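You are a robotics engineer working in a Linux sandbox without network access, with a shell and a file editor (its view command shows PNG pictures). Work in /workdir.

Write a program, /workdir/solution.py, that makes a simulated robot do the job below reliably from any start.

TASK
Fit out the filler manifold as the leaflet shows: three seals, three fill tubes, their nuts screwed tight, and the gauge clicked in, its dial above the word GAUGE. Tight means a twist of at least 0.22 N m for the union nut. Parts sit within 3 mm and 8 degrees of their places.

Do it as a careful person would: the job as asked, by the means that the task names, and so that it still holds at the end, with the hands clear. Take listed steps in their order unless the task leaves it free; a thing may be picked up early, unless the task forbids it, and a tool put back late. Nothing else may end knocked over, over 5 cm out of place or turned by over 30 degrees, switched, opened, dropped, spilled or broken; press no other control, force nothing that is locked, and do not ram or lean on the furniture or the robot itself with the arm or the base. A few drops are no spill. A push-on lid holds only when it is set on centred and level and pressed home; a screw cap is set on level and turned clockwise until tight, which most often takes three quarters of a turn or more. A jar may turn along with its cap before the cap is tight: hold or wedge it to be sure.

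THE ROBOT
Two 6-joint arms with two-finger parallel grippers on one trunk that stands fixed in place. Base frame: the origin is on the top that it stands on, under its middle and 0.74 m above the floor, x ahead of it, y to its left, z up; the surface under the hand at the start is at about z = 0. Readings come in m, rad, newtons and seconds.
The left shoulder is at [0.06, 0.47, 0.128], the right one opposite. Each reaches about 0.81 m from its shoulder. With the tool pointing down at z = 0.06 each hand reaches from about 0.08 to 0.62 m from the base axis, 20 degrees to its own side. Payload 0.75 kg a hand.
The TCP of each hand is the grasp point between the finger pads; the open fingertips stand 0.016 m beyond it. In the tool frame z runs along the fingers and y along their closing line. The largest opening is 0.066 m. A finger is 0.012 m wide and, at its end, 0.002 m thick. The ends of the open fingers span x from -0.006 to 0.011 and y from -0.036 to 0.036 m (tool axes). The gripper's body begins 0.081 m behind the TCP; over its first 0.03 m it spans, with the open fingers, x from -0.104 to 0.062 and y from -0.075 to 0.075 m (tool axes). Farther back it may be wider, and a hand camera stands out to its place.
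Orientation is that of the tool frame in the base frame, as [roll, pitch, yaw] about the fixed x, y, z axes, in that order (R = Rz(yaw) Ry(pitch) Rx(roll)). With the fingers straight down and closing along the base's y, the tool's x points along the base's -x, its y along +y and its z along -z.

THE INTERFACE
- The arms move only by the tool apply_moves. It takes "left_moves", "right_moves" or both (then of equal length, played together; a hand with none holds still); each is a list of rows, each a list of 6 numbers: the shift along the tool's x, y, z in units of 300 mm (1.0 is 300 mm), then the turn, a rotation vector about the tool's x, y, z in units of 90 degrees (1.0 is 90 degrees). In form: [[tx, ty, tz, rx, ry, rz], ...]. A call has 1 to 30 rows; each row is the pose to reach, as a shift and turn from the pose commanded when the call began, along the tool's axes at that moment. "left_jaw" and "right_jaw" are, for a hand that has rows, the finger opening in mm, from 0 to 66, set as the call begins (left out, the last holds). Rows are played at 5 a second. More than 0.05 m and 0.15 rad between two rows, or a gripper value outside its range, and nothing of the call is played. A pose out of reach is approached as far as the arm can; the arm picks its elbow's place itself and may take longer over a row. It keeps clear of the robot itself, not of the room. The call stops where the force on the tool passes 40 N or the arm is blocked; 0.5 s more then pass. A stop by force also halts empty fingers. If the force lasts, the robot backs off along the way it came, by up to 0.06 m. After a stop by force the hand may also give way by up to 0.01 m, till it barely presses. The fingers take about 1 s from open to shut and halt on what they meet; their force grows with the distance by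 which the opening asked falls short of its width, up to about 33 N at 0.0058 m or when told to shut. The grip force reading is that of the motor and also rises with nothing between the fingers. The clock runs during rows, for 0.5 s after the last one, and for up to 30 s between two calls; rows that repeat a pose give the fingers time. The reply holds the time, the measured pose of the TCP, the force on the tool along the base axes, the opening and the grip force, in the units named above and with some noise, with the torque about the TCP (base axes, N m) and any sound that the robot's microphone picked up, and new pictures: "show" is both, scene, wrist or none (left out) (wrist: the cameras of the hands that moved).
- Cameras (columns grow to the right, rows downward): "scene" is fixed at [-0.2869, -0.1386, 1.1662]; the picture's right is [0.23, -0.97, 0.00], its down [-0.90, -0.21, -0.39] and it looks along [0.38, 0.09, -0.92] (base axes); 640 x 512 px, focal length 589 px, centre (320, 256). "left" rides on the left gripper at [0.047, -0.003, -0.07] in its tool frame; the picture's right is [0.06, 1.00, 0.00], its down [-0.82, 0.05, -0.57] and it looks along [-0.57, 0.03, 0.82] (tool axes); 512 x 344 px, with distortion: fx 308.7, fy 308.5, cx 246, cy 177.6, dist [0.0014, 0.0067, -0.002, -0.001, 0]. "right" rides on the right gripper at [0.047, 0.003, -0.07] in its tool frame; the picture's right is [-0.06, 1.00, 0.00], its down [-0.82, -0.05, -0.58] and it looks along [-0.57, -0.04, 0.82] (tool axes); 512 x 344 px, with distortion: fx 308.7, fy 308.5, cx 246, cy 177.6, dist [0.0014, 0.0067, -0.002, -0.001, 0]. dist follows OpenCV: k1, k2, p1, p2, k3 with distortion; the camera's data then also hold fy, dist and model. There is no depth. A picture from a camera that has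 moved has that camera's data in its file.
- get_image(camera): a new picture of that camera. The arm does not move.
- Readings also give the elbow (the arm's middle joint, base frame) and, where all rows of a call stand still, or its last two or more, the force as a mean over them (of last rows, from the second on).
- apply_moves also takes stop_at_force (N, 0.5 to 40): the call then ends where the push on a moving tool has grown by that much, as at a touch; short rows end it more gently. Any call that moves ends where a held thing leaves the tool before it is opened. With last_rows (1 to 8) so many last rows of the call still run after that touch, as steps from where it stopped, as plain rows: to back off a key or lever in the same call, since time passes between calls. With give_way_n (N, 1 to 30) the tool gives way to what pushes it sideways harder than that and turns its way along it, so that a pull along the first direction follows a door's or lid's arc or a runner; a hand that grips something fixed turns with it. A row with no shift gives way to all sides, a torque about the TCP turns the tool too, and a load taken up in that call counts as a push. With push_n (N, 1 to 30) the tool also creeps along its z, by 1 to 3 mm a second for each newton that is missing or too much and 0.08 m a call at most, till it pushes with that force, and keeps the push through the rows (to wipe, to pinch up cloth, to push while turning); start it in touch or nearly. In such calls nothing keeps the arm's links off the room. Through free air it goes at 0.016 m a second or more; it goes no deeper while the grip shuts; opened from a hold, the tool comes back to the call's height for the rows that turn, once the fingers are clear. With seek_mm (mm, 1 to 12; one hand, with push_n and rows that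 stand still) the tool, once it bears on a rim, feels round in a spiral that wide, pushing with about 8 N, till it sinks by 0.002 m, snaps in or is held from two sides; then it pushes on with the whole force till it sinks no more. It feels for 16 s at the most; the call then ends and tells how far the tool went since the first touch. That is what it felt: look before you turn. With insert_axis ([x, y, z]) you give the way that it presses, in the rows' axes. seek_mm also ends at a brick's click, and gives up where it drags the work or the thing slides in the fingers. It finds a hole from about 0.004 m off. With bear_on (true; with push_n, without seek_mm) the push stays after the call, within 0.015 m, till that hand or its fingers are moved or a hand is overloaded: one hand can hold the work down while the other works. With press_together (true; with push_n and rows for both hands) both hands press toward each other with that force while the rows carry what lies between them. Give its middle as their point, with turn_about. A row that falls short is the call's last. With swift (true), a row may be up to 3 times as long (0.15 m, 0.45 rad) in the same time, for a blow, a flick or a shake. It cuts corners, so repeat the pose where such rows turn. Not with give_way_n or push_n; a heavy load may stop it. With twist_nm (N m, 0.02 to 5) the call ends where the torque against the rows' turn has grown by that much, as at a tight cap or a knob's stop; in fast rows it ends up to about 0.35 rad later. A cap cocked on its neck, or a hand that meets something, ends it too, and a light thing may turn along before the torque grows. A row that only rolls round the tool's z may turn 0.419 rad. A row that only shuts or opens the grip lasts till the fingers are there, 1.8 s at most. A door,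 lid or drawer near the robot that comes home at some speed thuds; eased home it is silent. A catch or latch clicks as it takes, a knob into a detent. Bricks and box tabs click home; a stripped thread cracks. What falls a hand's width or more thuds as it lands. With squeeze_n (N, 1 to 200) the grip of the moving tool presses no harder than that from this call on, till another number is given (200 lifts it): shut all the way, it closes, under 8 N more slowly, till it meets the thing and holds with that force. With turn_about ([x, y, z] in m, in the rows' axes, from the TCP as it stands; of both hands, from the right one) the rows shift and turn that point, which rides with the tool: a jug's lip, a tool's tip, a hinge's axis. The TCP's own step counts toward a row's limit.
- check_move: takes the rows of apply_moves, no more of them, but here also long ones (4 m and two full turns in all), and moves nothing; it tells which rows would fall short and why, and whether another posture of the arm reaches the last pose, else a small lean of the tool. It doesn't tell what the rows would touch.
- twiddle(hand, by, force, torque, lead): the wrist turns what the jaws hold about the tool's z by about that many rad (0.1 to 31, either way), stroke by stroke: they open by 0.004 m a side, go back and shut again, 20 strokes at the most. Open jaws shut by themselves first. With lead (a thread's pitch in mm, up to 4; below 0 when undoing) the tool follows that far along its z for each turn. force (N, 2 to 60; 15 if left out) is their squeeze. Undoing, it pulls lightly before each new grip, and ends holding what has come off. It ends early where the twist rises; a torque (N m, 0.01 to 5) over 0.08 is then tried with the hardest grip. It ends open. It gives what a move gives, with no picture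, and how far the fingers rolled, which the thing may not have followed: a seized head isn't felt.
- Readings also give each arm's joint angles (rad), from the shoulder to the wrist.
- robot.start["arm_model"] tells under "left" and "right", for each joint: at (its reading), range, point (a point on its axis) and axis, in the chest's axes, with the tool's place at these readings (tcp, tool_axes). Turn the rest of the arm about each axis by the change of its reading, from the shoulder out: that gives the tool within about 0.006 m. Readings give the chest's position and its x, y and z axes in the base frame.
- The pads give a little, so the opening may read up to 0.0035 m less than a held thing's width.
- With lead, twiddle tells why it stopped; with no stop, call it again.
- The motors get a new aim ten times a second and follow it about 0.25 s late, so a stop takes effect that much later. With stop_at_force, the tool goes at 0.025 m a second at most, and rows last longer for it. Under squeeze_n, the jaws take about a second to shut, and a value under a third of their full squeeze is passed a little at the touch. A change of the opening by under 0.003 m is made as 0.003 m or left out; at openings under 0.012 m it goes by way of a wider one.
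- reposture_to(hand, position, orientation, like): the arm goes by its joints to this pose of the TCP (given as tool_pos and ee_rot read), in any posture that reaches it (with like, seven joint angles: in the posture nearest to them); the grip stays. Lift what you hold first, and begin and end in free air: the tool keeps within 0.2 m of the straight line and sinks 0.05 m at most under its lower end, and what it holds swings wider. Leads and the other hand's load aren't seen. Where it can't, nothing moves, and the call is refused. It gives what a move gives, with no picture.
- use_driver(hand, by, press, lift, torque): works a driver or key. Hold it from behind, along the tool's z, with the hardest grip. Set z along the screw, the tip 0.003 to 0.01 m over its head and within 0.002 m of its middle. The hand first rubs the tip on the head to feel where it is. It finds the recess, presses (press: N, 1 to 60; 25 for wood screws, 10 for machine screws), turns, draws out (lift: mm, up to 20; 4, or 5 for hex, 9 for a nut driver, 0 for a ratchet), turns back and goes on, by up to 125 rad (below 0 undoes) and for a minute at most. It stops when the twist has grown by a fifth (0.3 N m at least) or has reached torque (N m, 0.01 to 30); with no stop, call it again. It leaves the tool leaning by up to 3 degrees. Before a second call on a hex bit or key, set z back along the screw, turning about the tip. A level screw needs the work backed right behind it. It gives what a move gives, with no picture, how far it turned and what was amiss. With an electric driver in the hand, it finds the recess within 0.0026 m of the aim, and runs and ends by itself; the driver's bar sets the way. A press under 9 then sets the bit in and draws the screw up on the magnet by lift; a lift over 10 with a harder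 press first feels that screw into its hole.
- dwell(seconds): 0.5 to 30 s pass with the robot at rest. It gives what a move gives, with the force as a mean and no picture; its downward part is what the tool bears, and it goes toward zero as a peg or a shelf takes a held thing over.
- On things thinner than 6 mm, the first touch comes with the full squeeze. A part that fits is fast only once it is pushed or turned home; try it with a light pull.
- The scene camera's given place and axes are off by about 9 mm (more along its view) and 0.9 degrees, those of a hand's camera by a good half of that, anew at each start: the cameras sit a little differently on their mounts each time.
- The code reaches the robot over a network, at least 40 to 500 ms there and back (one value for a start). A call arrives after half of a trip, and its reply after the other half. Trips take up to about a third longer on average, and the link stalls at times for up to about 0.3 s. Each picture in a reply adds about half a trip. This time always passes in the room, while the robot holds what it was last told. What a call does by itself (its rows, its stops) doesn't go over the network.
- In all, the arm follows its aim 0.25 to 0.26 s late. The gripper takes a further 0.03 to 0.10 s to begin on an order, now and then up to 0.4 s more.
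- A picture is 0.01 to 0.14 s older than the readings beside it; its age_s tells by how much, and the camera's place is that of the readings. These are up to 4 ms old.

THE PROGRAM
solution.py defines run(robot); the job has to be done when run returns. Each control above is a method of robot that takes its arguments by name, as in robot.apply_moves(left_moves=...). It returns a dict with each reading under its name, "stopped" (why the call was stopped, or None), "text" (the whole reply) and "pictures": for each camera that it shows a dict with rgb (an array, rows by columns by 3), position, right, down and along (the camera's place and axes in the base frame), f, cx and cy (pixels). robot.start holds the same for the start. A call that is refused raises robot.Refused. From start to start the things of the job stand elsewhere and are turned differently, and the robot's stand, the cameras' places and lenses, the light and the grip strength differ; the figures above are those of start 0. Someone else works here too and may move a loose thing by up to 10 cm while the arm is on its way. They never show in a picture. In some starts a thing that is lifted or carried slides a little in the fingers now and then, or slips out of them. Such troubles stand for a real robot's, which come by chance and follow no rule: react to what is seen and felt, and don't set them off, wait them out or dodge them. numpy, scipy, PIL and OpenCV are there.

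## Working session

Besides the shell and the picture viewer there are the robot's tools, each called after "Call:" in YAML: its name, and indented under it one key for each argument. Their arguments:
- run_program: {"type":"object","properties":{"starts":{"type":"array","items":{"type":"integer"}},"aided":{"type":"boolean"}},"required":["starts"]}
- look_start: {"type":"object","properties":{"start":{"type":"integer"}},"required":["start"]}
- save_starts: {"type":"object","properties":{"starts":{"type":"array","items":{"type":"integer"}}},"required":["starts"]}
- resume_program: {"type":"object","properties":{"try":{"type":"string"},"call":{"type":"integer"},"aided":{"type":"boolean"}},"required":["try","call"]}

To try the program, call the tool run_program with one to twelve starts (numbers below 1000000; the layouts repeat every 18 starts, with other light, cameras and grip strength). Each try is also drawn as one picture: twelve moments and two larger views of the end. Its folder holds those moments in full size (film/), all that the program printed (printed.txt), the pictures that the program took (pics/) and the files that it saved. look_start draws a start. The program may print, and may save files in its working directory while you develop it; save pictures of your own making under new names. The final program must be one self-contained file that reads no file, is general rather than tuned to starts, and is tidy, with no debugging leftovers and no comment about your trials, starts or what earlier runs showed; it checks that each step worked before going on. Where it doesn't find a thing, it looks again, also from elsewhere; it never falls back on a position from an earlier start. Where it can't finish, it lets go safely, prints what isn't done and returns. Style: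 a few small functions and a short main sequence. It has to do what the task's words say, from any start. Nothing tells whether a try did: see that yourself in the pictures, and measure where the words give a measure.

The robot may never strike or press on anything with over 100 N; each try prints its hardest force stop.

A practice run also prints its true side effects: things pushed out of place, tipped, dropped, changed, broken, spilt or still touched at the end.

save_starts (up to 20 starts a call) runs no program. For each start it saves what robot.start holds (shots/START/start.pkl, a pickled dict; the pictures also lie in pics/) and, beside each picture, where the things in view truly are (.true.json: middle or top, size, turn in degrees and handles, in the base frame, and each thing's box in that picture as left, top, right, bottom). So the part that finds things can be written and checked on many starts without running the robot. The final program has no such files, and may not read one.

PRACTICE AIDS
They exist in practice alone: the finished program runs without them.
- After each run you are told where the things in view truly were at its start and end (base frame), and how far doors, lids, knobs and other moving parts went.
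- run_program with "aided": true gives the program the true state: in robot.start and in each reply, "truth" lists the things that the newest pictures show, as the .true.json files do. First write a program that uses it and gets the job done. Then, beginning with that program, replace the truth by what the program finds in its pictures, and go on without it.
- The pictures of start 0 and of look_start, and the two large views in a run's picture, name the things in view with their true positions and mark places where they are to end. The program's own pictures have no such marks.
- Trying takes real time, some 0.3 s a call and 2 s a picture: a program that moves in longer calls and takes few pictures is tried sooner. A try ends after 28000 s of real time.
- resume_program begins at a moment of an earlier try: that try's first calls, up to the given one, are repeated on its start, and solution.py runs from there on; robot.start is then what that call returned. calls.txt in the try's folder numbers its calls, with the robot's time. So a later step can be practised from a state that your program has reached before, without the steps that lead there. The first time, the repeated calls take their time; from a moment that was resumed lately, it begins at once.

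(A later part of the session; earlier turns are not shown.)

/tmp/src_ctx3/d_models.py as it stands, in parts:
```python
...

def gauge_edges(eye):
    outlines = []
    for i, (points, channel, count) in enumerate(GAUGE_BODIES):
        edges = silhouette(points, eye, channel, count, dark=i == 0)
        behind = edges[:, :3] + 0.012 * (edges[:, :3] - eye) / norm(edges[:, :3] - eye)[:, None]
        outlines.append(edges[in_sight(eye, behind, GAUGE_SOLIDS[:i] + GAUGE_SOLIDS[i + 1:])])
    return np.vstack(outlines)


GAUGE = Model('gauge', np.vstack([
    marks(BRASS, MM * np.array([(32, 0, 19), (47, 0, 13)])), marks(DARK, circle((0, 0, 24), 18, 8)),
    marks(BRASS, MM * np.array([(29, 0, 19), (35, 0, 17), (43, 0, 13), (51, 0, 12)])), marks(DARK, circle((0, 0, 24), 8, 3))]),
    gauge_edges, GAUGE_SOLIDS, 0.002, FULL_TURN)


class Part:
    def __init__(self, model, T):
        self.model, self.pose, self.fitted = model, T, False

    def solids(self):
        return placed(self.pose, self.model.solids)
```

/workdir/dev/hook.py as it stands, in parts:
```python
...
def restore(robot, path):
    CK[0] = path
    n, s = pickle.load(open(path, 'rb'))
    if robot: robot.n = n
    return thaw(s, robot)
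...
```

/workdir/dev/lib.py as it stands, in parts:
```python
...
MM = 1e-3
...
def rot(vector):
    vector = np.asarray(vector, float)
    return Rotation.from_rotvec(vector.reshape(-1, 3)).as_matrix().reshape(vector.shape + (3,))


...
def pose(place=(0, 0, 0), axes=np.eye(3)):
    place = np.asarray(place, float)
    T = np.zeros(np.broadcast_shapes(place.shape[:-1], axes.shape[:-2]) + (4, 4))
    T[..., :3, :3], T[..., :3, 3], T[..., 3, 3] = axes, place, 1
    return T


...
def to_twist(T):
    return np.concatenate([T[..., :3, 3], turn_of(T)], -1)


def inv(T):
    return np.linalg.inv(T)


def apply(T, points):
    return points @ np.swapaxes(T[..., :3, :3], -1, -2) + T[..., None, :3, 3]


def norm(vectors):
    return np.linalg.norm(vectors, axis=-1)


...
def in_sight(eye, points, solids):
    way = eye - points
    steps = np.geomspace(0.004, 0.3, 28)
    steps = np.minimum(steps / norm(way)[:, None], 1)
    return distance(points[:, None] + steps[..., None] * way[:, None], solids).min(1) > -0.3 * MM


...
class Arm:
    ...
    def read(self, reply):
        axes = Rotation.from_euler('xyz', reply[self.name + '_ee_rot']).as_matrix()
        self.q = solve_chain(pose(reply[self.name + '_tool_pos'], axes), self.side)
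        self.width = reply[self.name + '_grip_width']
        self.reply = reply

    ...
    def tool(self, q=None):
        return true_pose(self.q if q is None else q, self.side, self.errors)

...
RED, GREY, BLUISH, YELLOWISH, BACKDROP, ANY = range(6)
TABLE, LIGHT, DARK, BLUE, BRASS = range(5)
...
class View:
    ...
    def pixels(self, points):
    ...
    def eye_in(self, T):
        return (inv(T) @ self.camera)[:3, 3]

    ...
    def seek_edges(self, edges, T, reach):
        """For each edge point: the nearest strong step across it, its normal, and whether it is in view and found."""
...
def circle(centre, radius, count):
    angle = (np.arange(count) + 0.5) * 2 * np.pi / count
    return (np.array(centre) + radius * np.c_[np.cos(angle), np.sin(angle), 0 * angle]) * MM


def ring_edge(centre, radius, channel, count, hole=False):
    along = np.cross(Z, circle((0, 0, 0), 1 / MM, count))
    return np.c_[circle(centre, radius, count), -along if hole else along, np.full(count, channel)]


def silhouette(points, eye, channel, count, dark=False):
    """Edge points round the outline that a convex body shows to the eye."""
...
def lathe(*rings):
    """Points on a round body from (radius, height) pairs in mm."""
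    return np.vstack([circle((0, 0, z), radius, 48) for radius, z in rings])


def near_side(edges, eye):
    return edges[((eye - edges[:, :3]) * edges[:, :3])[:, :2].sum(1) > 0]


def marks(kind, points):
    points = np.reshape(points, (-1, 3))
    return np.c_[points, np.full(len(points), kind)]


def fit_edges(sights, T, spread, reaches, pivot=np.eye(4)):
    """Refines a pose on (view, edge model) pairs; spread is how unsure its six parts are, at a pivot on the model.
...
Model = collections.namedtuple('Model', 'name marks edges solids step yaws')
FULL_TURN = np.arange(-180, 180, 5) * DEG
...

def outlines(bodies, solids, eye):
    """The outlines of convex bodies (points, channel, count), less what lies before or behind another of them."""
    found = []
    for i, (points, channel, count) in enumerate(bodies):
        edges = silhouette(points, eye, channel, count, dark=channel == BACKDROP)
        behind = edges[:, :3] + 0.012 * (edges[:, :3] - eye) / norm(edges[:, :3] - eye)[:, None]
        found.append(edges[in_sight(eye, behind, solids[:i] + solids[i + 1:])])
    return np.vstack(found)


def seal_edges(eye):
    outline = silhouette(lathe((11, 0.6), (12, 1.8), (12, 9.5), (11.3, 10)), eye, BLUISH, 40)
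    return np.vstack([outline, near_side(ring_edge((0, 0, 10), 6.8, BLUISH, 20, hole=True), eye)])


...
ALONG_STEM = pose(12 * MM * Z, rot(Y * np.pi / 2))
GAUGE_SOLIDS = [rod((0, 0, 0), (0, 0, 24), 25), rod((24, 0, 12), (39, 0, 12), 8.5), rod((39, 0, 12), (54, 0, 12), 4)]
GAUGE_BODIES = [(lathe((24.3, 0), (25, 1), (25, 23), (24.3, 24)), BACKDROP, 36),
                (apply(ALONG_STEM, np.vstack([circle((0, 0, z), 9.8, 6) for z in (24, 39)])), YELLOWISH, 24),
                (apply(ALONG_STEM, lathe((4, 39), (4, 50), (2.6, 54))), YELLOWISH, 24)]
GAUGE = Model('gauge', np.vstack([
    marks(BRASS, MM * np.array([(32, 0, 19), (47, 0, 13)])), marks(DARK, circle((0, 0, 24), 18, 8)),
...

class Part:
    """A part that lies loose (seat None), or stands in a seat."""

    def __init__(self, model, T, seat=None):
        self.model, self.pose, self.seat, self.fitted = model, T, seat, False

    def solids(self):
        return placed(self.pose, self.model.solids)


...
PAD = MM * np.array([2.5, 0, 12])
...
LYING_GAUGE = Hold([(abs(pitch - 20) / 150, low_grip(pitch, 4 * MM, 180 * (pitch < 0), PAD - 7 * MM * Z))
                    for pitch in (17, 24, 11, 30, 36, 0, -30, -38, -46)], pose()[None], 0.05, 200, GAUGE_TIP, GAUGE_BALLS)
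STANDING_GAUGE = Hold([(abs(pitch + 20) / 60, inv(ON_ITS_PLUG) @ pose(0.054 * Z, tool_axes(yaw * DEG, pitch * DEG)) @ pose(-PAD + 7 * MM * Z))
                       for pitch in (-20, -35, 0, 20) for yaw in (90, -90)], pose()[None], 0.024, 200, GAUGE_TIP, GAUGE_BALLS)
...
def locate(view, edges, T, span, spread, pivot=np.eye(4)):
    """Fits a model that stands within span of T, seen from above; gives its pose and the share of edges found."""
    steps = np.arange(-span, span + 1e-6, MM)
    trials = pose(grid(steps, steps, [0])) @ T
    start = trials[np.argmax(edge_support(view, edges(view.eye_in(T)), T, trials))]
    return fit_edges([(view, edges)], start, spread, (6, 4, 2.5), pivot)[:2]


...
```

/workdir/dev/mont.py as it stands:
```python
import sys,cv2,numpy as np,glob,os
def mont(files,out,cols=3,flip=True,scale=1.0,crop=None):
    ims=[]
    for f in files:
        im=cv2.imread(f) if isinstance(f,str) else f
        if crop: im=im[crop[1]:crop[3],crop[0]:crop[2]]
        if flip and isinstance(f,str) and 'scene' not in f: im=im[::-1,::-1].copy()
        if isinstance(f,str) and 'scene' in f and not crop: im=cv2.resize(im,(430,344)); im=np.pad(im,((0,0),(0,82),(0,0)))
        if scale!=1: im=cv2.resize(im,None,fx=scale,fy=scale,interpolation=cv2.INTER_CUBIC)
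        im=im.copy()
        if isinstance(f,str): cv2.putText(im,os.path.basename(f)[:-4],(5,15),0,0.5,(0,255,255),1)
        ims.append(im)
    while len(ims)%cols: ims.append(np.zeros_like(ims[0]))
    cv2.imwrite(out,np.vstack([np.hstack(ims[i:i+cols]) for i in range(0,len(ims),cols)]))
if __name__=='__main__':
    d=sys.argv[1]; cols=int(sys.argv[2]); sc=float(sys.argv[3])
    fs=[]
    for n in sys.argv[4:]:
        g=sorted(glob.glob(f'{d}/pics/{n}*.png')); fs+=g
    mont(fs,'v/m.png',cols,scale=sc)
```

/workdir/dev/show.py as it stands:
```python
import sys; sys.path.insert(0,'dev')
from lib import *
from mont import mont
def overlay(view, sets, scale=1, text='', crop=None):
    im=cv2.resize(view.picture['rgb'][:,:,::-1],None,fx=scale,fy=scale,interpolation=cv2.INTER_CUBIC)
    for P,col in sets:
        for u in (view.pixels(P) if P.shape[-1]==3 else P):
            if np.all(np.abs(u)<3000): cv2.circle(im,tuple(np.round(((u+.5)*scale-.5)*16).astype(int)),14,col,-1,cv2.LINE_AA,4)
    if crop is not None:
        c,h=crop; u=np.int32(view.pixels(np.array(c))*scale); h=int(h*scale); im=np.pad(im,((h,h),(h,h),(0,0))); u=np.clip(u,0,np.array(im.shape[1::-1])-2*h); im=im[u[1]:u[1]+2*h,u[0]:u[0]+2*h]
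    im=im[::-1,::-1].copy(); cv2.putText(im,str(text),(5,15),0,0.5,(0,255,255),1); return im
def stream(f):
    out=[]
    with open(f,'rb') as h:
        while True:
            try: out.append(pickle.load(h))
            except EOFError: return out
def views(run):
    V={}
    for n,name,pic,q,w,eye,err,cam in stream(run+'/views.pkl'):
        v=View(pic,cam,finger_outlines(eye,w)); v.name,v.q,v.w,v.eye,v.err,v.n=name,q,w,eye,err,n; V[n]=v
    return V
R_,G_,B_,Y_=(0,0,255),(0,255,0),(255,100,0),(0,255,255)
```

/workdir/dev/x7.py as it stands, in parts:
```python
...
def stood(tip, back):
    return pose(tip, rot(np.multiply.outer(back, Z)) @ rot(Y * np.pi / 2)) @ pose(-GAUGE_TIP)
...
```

View /workdir/v/m.png

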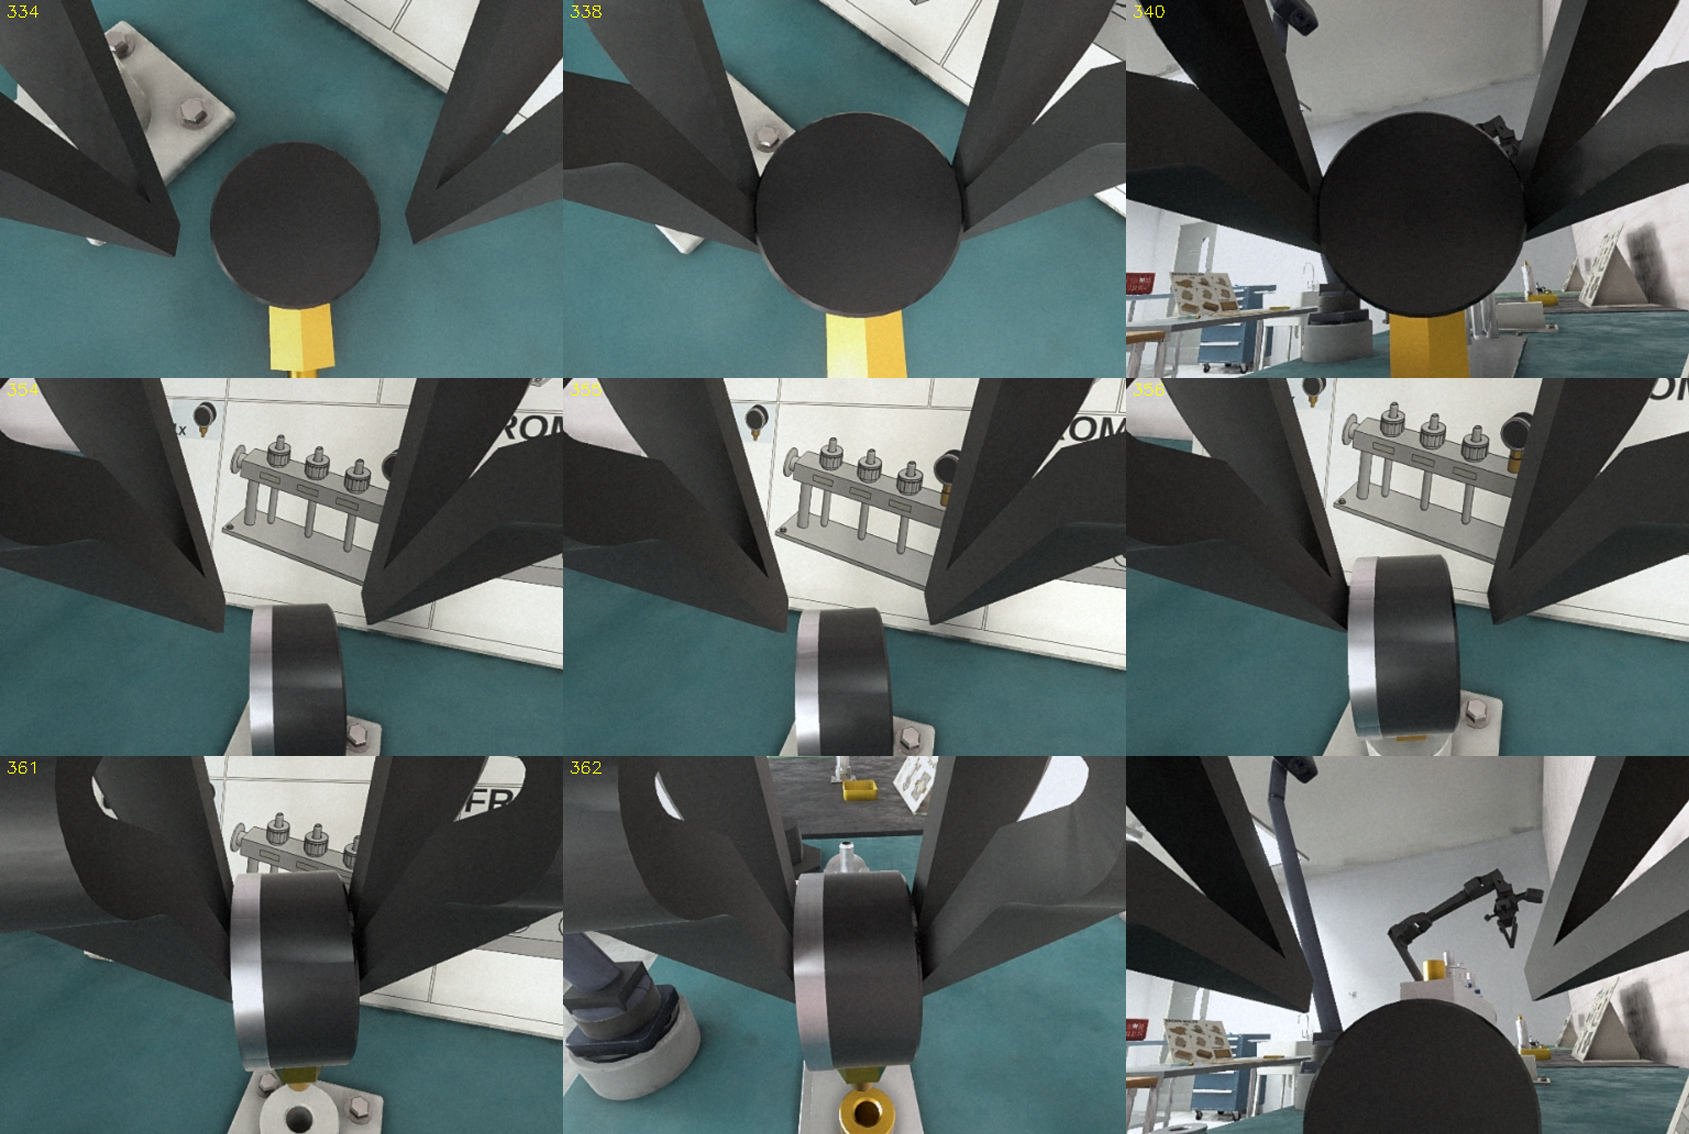

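```bash
cd /workdir; python3 - <<'E'
p='src/d_models.py'; s=open(p).read()
a=s.index('def outlines'); b=s.index('def seal_edges')
s=s[:a]+s[b:]
a=s.index('GAUGE = Model'); b=s.index('class Part')
s=s[:a]+'''

def gauge_edges(eye):
    """The outlines of case, hexagon and plug, and the line between the dark case and its bright bezel."""
    bezel = near_side(ring_edge((0, 0, 5.5), 25, GREY, 48, hole=True), eye)
    found = [bezel[in_sight(eye, bezel[:, :3], GAUGE_SOLIDS) & (np.hypot(*eye[:2]) > abs(eye[2]))]]
    for i, (points, channel, count) in enumerate(GAUGE_BODIES):
        edges = silhouette(points, eye, channel, count, dark=i == 0)
        behind = edges[:, :3] + 0.012 * (edges[:, :3] - eye) / norm(edges[:, :3] - eye)[:, None]
        edges[(edges[:, 2] < 5.5 * MM) & (i == 0), 6] = ANY
        found.append(edges[in_sight(eye, behind, GAUGE_SOLIDS[:i] + GAUGE_SOLIDS[i + 1:])])
    return np.vstack(found)


GAUGE = Model('gauge', np.vstack([
    marks(BRASS, MM * np.array([(32, 0, 19), (47, 0, 13)])), marks(DARK, circle((0, 0, 24), 18, 8)),
    marks(BRASS, MM * np.array([(29, 0, 19), (35, 0, 17), (43, 0, 13), (51, 0, 12)])), marks(DARK, circle((0, 0, 24), 8, 3))]),
    gauge_edges, GAUGE_SOLIDS, 0.002, FULL_TURN)


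'''+s[b:]
open(p,'w').write(s)
E
cat src/*.py dev/hook.py > dev/lib.py
cat > dev/u2.py <<'E'
import sys; sys.path.insert(0,'dev')
from show import *
V=views('runs/024_start0')
st=restore(None,'runs/024_start0/stood.ck'); g=[p for p in st.parts if p.model is GAUGE][0]
ims=[]
def show(v,T): ims.append(overlay(v,[(apply(T,GAUGE.edges(v.eye_in(T))[:,:3]),R_)],2,v.n,(apply(T,np.array([[0.01,0,.012]]))[0],150)))
for n in (354,356):
    v=V[n]; T,sh=locate(v,GAUGE.edges,g.pose,0.004,[1.2*MM,2*MM,2*MM,.15,.01,.01]); print(n,sh,to_twist(inv(g.pose)@T)/MM); show(v,T)
for n,held in ((361,inv(STANDING_GAUGE.grips[0][1])),(362,inv(STANDING_GAUGE.grips[1][1])),(338,inv(LYING_GAUGE.grips[0][1])),(340,inv(LYING_GAUGE.grips[0][1]))):
    v=V[n]; tool=v.camera@inv(v.eye); best=None
    for held in ([inv(gr) for _,gr in STANDING_GAUGE.grips[:2]] if n>350 else [held]):
        T,sh,cov=fit_edges([(v,GAUGE.edges)],tool@held,[3*MM,1*MM,3*MM,.02,.08,.02],(12,8,4,2.5),inv(held)@pose(PAD))
        if best is None or sh>best[1]: best=T,sh,cov,held
    T,sh,cov,held=best
    print(n,round(sh,2),to_twist(pose(-PAD)@inv(tool)@T@inv(held)@pose(PAD))/MM,np.sqrt(np.diag(cov))/MM); show(v,T)
mont(ims,'v/m.png',3,scale=1)
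E
python3 dev/u2.py
```

```text
354 0.9761904761904762 [-3.817 -0.533  0.525 13.927  2.942 -0.195]
356 0.7096774193548387 [-2.844  0.074  0.657 11.449  0.069  6.504]
361 0.57 [-0.874  0.17   0.356 29.823  0.657  9.145] [0.085 0.059 0.221 1.928 4.386 2.508]
362 0.46 [-1.029  0.452  1.143 20.039 33.842  5.843] [0.1   0.083 0.242 2.473 7.886 2.644]
338 0.94 [ -1.055  -0.152   0.488  20.695 -74.078   7.575] [ 0.174  0.112  0.125 12.135 20.408  6.777]
340 0.91 [ -1.088   0.079   0.84   -3.101 -69.162  -7.823] [ 0.091  0.105  0.127 11.994 11.567  6.371]
```

View /workdir/v/m.png

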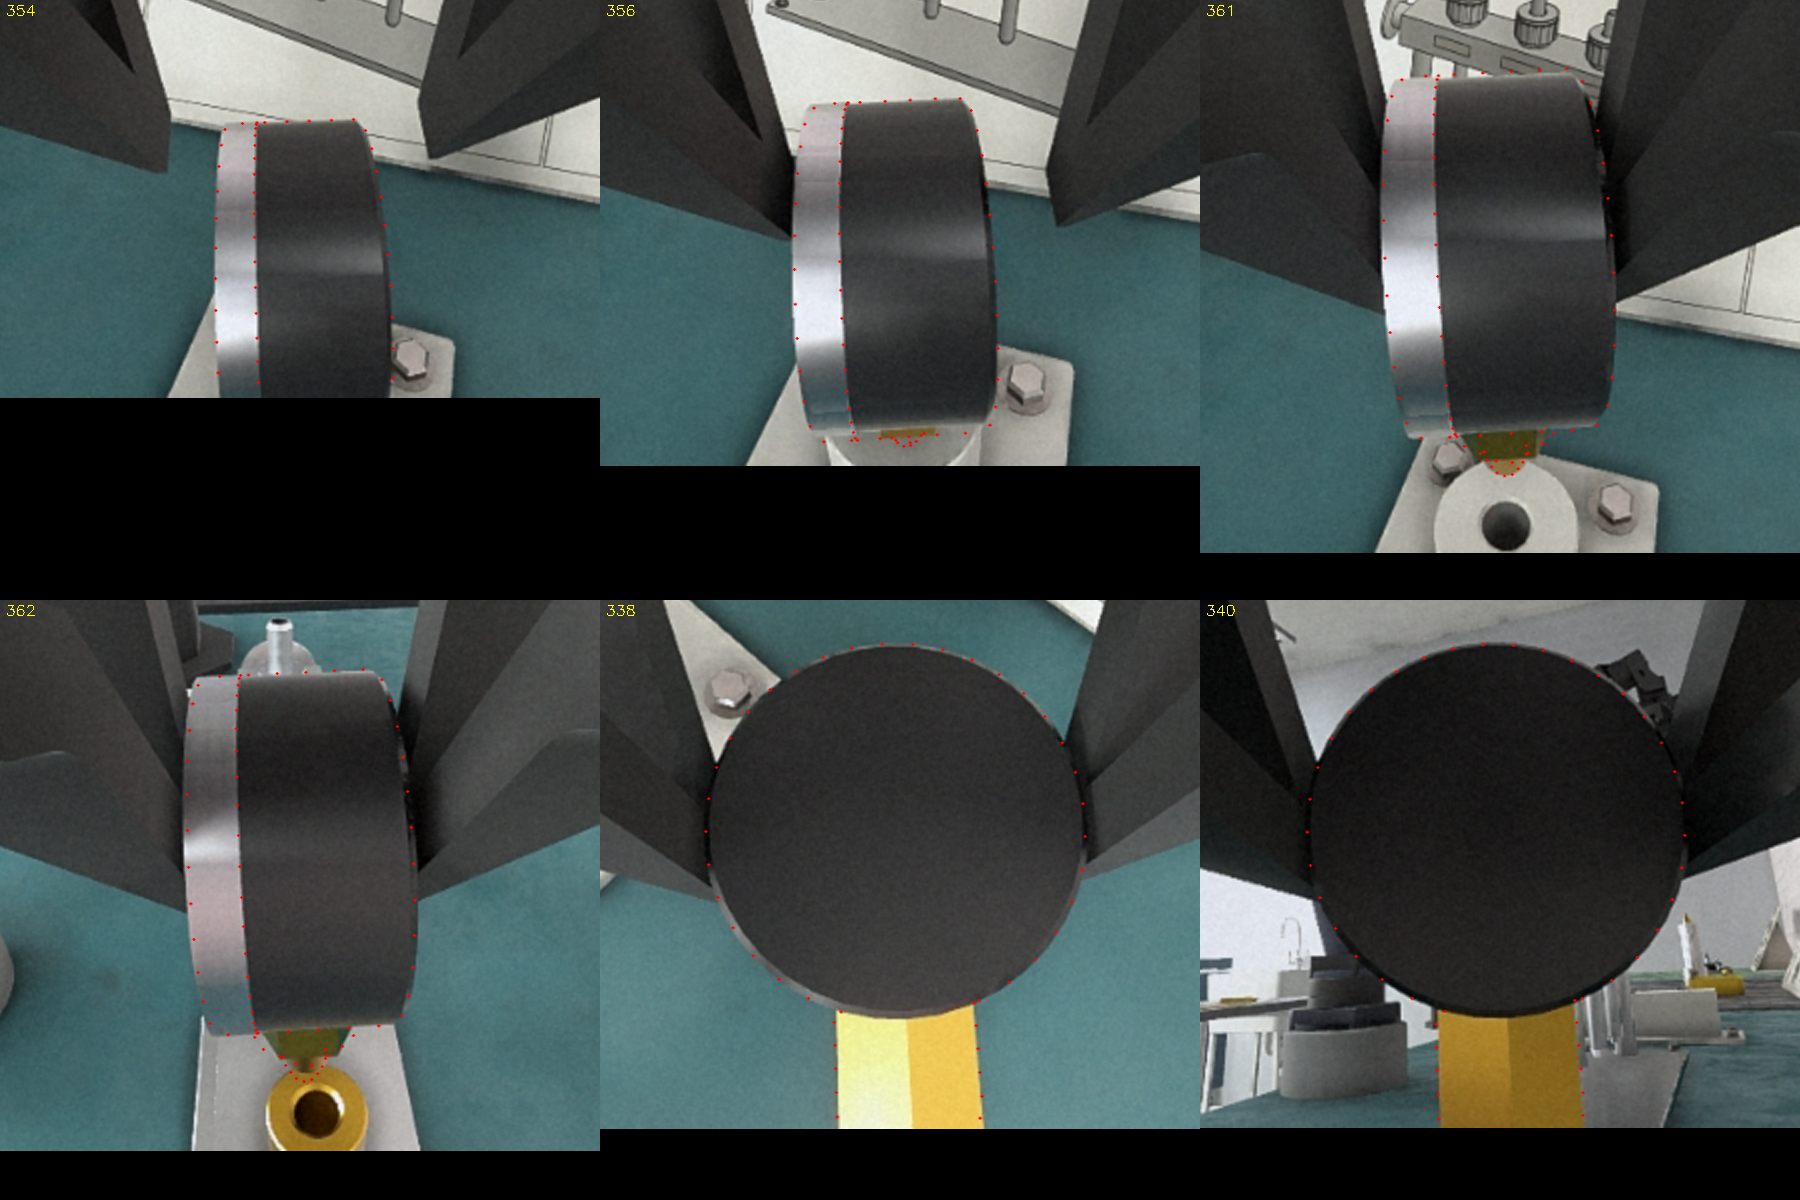

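```bash
cd /workdir; cat > dev/u3.py <<'E'
import sys; sys.path.insert(0,'dev')
from show import *
import lib
V=views('runs/024_start0'); W=views('runs/023_start0')
st=restore(None,'runs/024_start0/stood.ck'); g=[p for p in st.parts if p.model is GAUGE][0]
s0=restore(None,'runs/024_start0/tight.ck'); g0=[p for p in s0.parts if p.model is GAUGE][0]
def setg(p):
    rc,rb,zb,ch,rh,zh,rp,rt,zt=p
    lib.GAUGE_BODIES[:]=[(lathe((rb,0),(rb,zb),(rc,zb+.01),(rc,24-ch),(rc-ch,24)),BACKDROP,48),
      (apply(ALONG_STEM@pose(axes=rot(Z*np.pi/2)),np.vstack([circle((0,0,z),rh,6) for z in (23,zh)])),YELLOWISH,30),
      (apply(ALONG_STEM,lathe((rp,zh),(rp,zt-2),(rt,zt))),YELLOWISH,24)]
cases=[]
for v in (W[276],W[277],V[333],V[334]): cases.append((v,g0.pose,[3*MM,3*MM,1.2*MM,.005,.005,.1],pose()))
for n in (354,356): cases.append((V[n],g.pose@pose((-.002,0,0)),[1.2*MM,2*MM,2*MM,.15,.01,.01],pose()))
for n,held in ((361,inv(STANDING_GAUGE.grips[0][1])),(362,inv(STANDING_GAUGE.grips[0][1])),(338,inv(LYING_GAUGE.grips[0][1])),(340,inv(LYING_GAUGE.grips[0][1]))):
    v=V[n]; tool=v.camera@inv(v.eye)
    if n>350 and (tool@held)[2,0]>-0.9: held=inv(STANDING_GAUGE.grips[1][1])
    if n>350:
        held=max((inv(gr) for _,gr in STANDING_GAUGE.grips[:2]),key=lambda h:fit_edges([(v,GAUGE.edges)],tool@h,[3*MM,1*MM,3*MM,.02,.08,.02],(12,8,4,2.5),inv(h)@pose(PAD))[1])
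    cases.append((v,tool@held,[3*MM,1*MM,3*MM,.02,.03,.02],inv(held)@pose(PAD)))
def score(p,show=False):
    setg(p); tot=0; ims=[]
    for v,T0,sp,pv in cases:
        T,sh,cov=fit_edges([(v,GAUGE.edges)],T0,sp,(10,6,4,2.5),pv)
        e=GAUGE.edges(v.eye_in(T)); f,nn,shown,good=v.seek_edges(e,T,2.5); r=((v.pixels(apply(T,e[:,:3]))-f)*nn).sum(1)
        tot+=np.where(good,np.minimum(r*r,2.0),2.0)[shown].mean()
        if show:
            print(v.n,round(sh,2),to_twist(inv(pv)@inv(T0)@T@pv)/MM); ims.append(overlay(v,[(apply(T,e[:,:3]),R_)],2,v.n,(apply(T,np.array([[0.015,0,.012]]))[0],130)))
    if show: mont(ims[::2]+ims[7::2][:1],'v/m.png',3,scale=1)
    return tot
p=np.array([24.5,25,5.5,1,9.8,39,4,2.6,54.])
b=score(p)
for step in (0.6,0.3):
  for rep in range(2):
    for i in range(len(p)):
        for d in (step,-step):
            q=p.copy(); q[i]+=d; s=score(q)
            if s<b: b,p=s,q; break
    print(b,p)
score(p,True)
E
python3 dev/u3.py
```

```text
3.2127421702114978 [24.5 25.   6.1  1.6  9.8 39.   4.   2.6 53.4]
3.1734809558155432 [24.5 25.   6.1  2.2  9.8 39.   4.   2.  53.4]
3.027546616207204 [24.5 25.3  6.4  2.2  9.8 39.   4.   2.3 53.7]
2.9980958882097752 [24.5 25.3  6.4  2.2  9.8 39.   4.   2.3 54. ]
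276 0.95 [ -0.367  -0.631   3.128   1.587   0.657 -28.17 ]
277 1.0 [  0.056  -1.217   2.601   2.971  -1.15  -25.343]
333 0.99 [ -0.217  -1.014   2.536   1.999   0.243 -26.102]
334 0.98 [  0.221  -1.153   2.086   2.936   0.081 -26.06 ]
354 0.94 [-2.436 -1.285  0.842 15.072 -6.062  0.24 ]
356 0.76 [ -1.275  -0.378   1.054  18.134 -10.998  18.11 ]
361 0.66 [  0.034   0.138   0.055  28.197 -34.577   2.711]
362 0.57 [  0.358   0.243  -0.324  23.977 -45.775   0.893]
338 1.0 [ 1.203  0.038 -3.077 20.171 -6.396 13.48 ]
340 0.93 [  0.976   0.139  -2.65   -3.281 -21.21    6.605]
```

```bash
cd /workdir; sed -i 's/^p=np.array.*/score(np.array([24.6,25.1,5.5,0.8,9.8,39,4,2.6,54.]),True); sys.exit()/' dev/u3.py; python3 dev/u3.py
```

```text
276 0.95 [ -0.279  -0.674   1.862   1.406  -1.045 -26.667]
277 0.99 [  0.109  -1.224   1.423   2.861  -1.627 -24.401]
333 0.96 [ -0.123  -0.998   1.384   1.921  -2.719 -27.321]
334 0.98 [  0.316  -1.154   0.911   2.339  -2.681 -25.574]
354 0.96 [-2.094 -0.699  0.602 13.606  0.585 -0.417]
356 0.76 [-1.018 -0.087  0.832 14.28  -6.049 15.139]
361 0.62 [ -0.496   0.251   0.542  28.178 -24.779   2.477]
362 0.49 [-1.016  0.327  1.027 24.678 -6.444  6.203]
338 0.98 [ 0.896  0.018 -1.839 20.212  4.293 12.613]
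340 0.91 [ 0.673  0.111 -1.423  0.701 -9.006  6.265]
```

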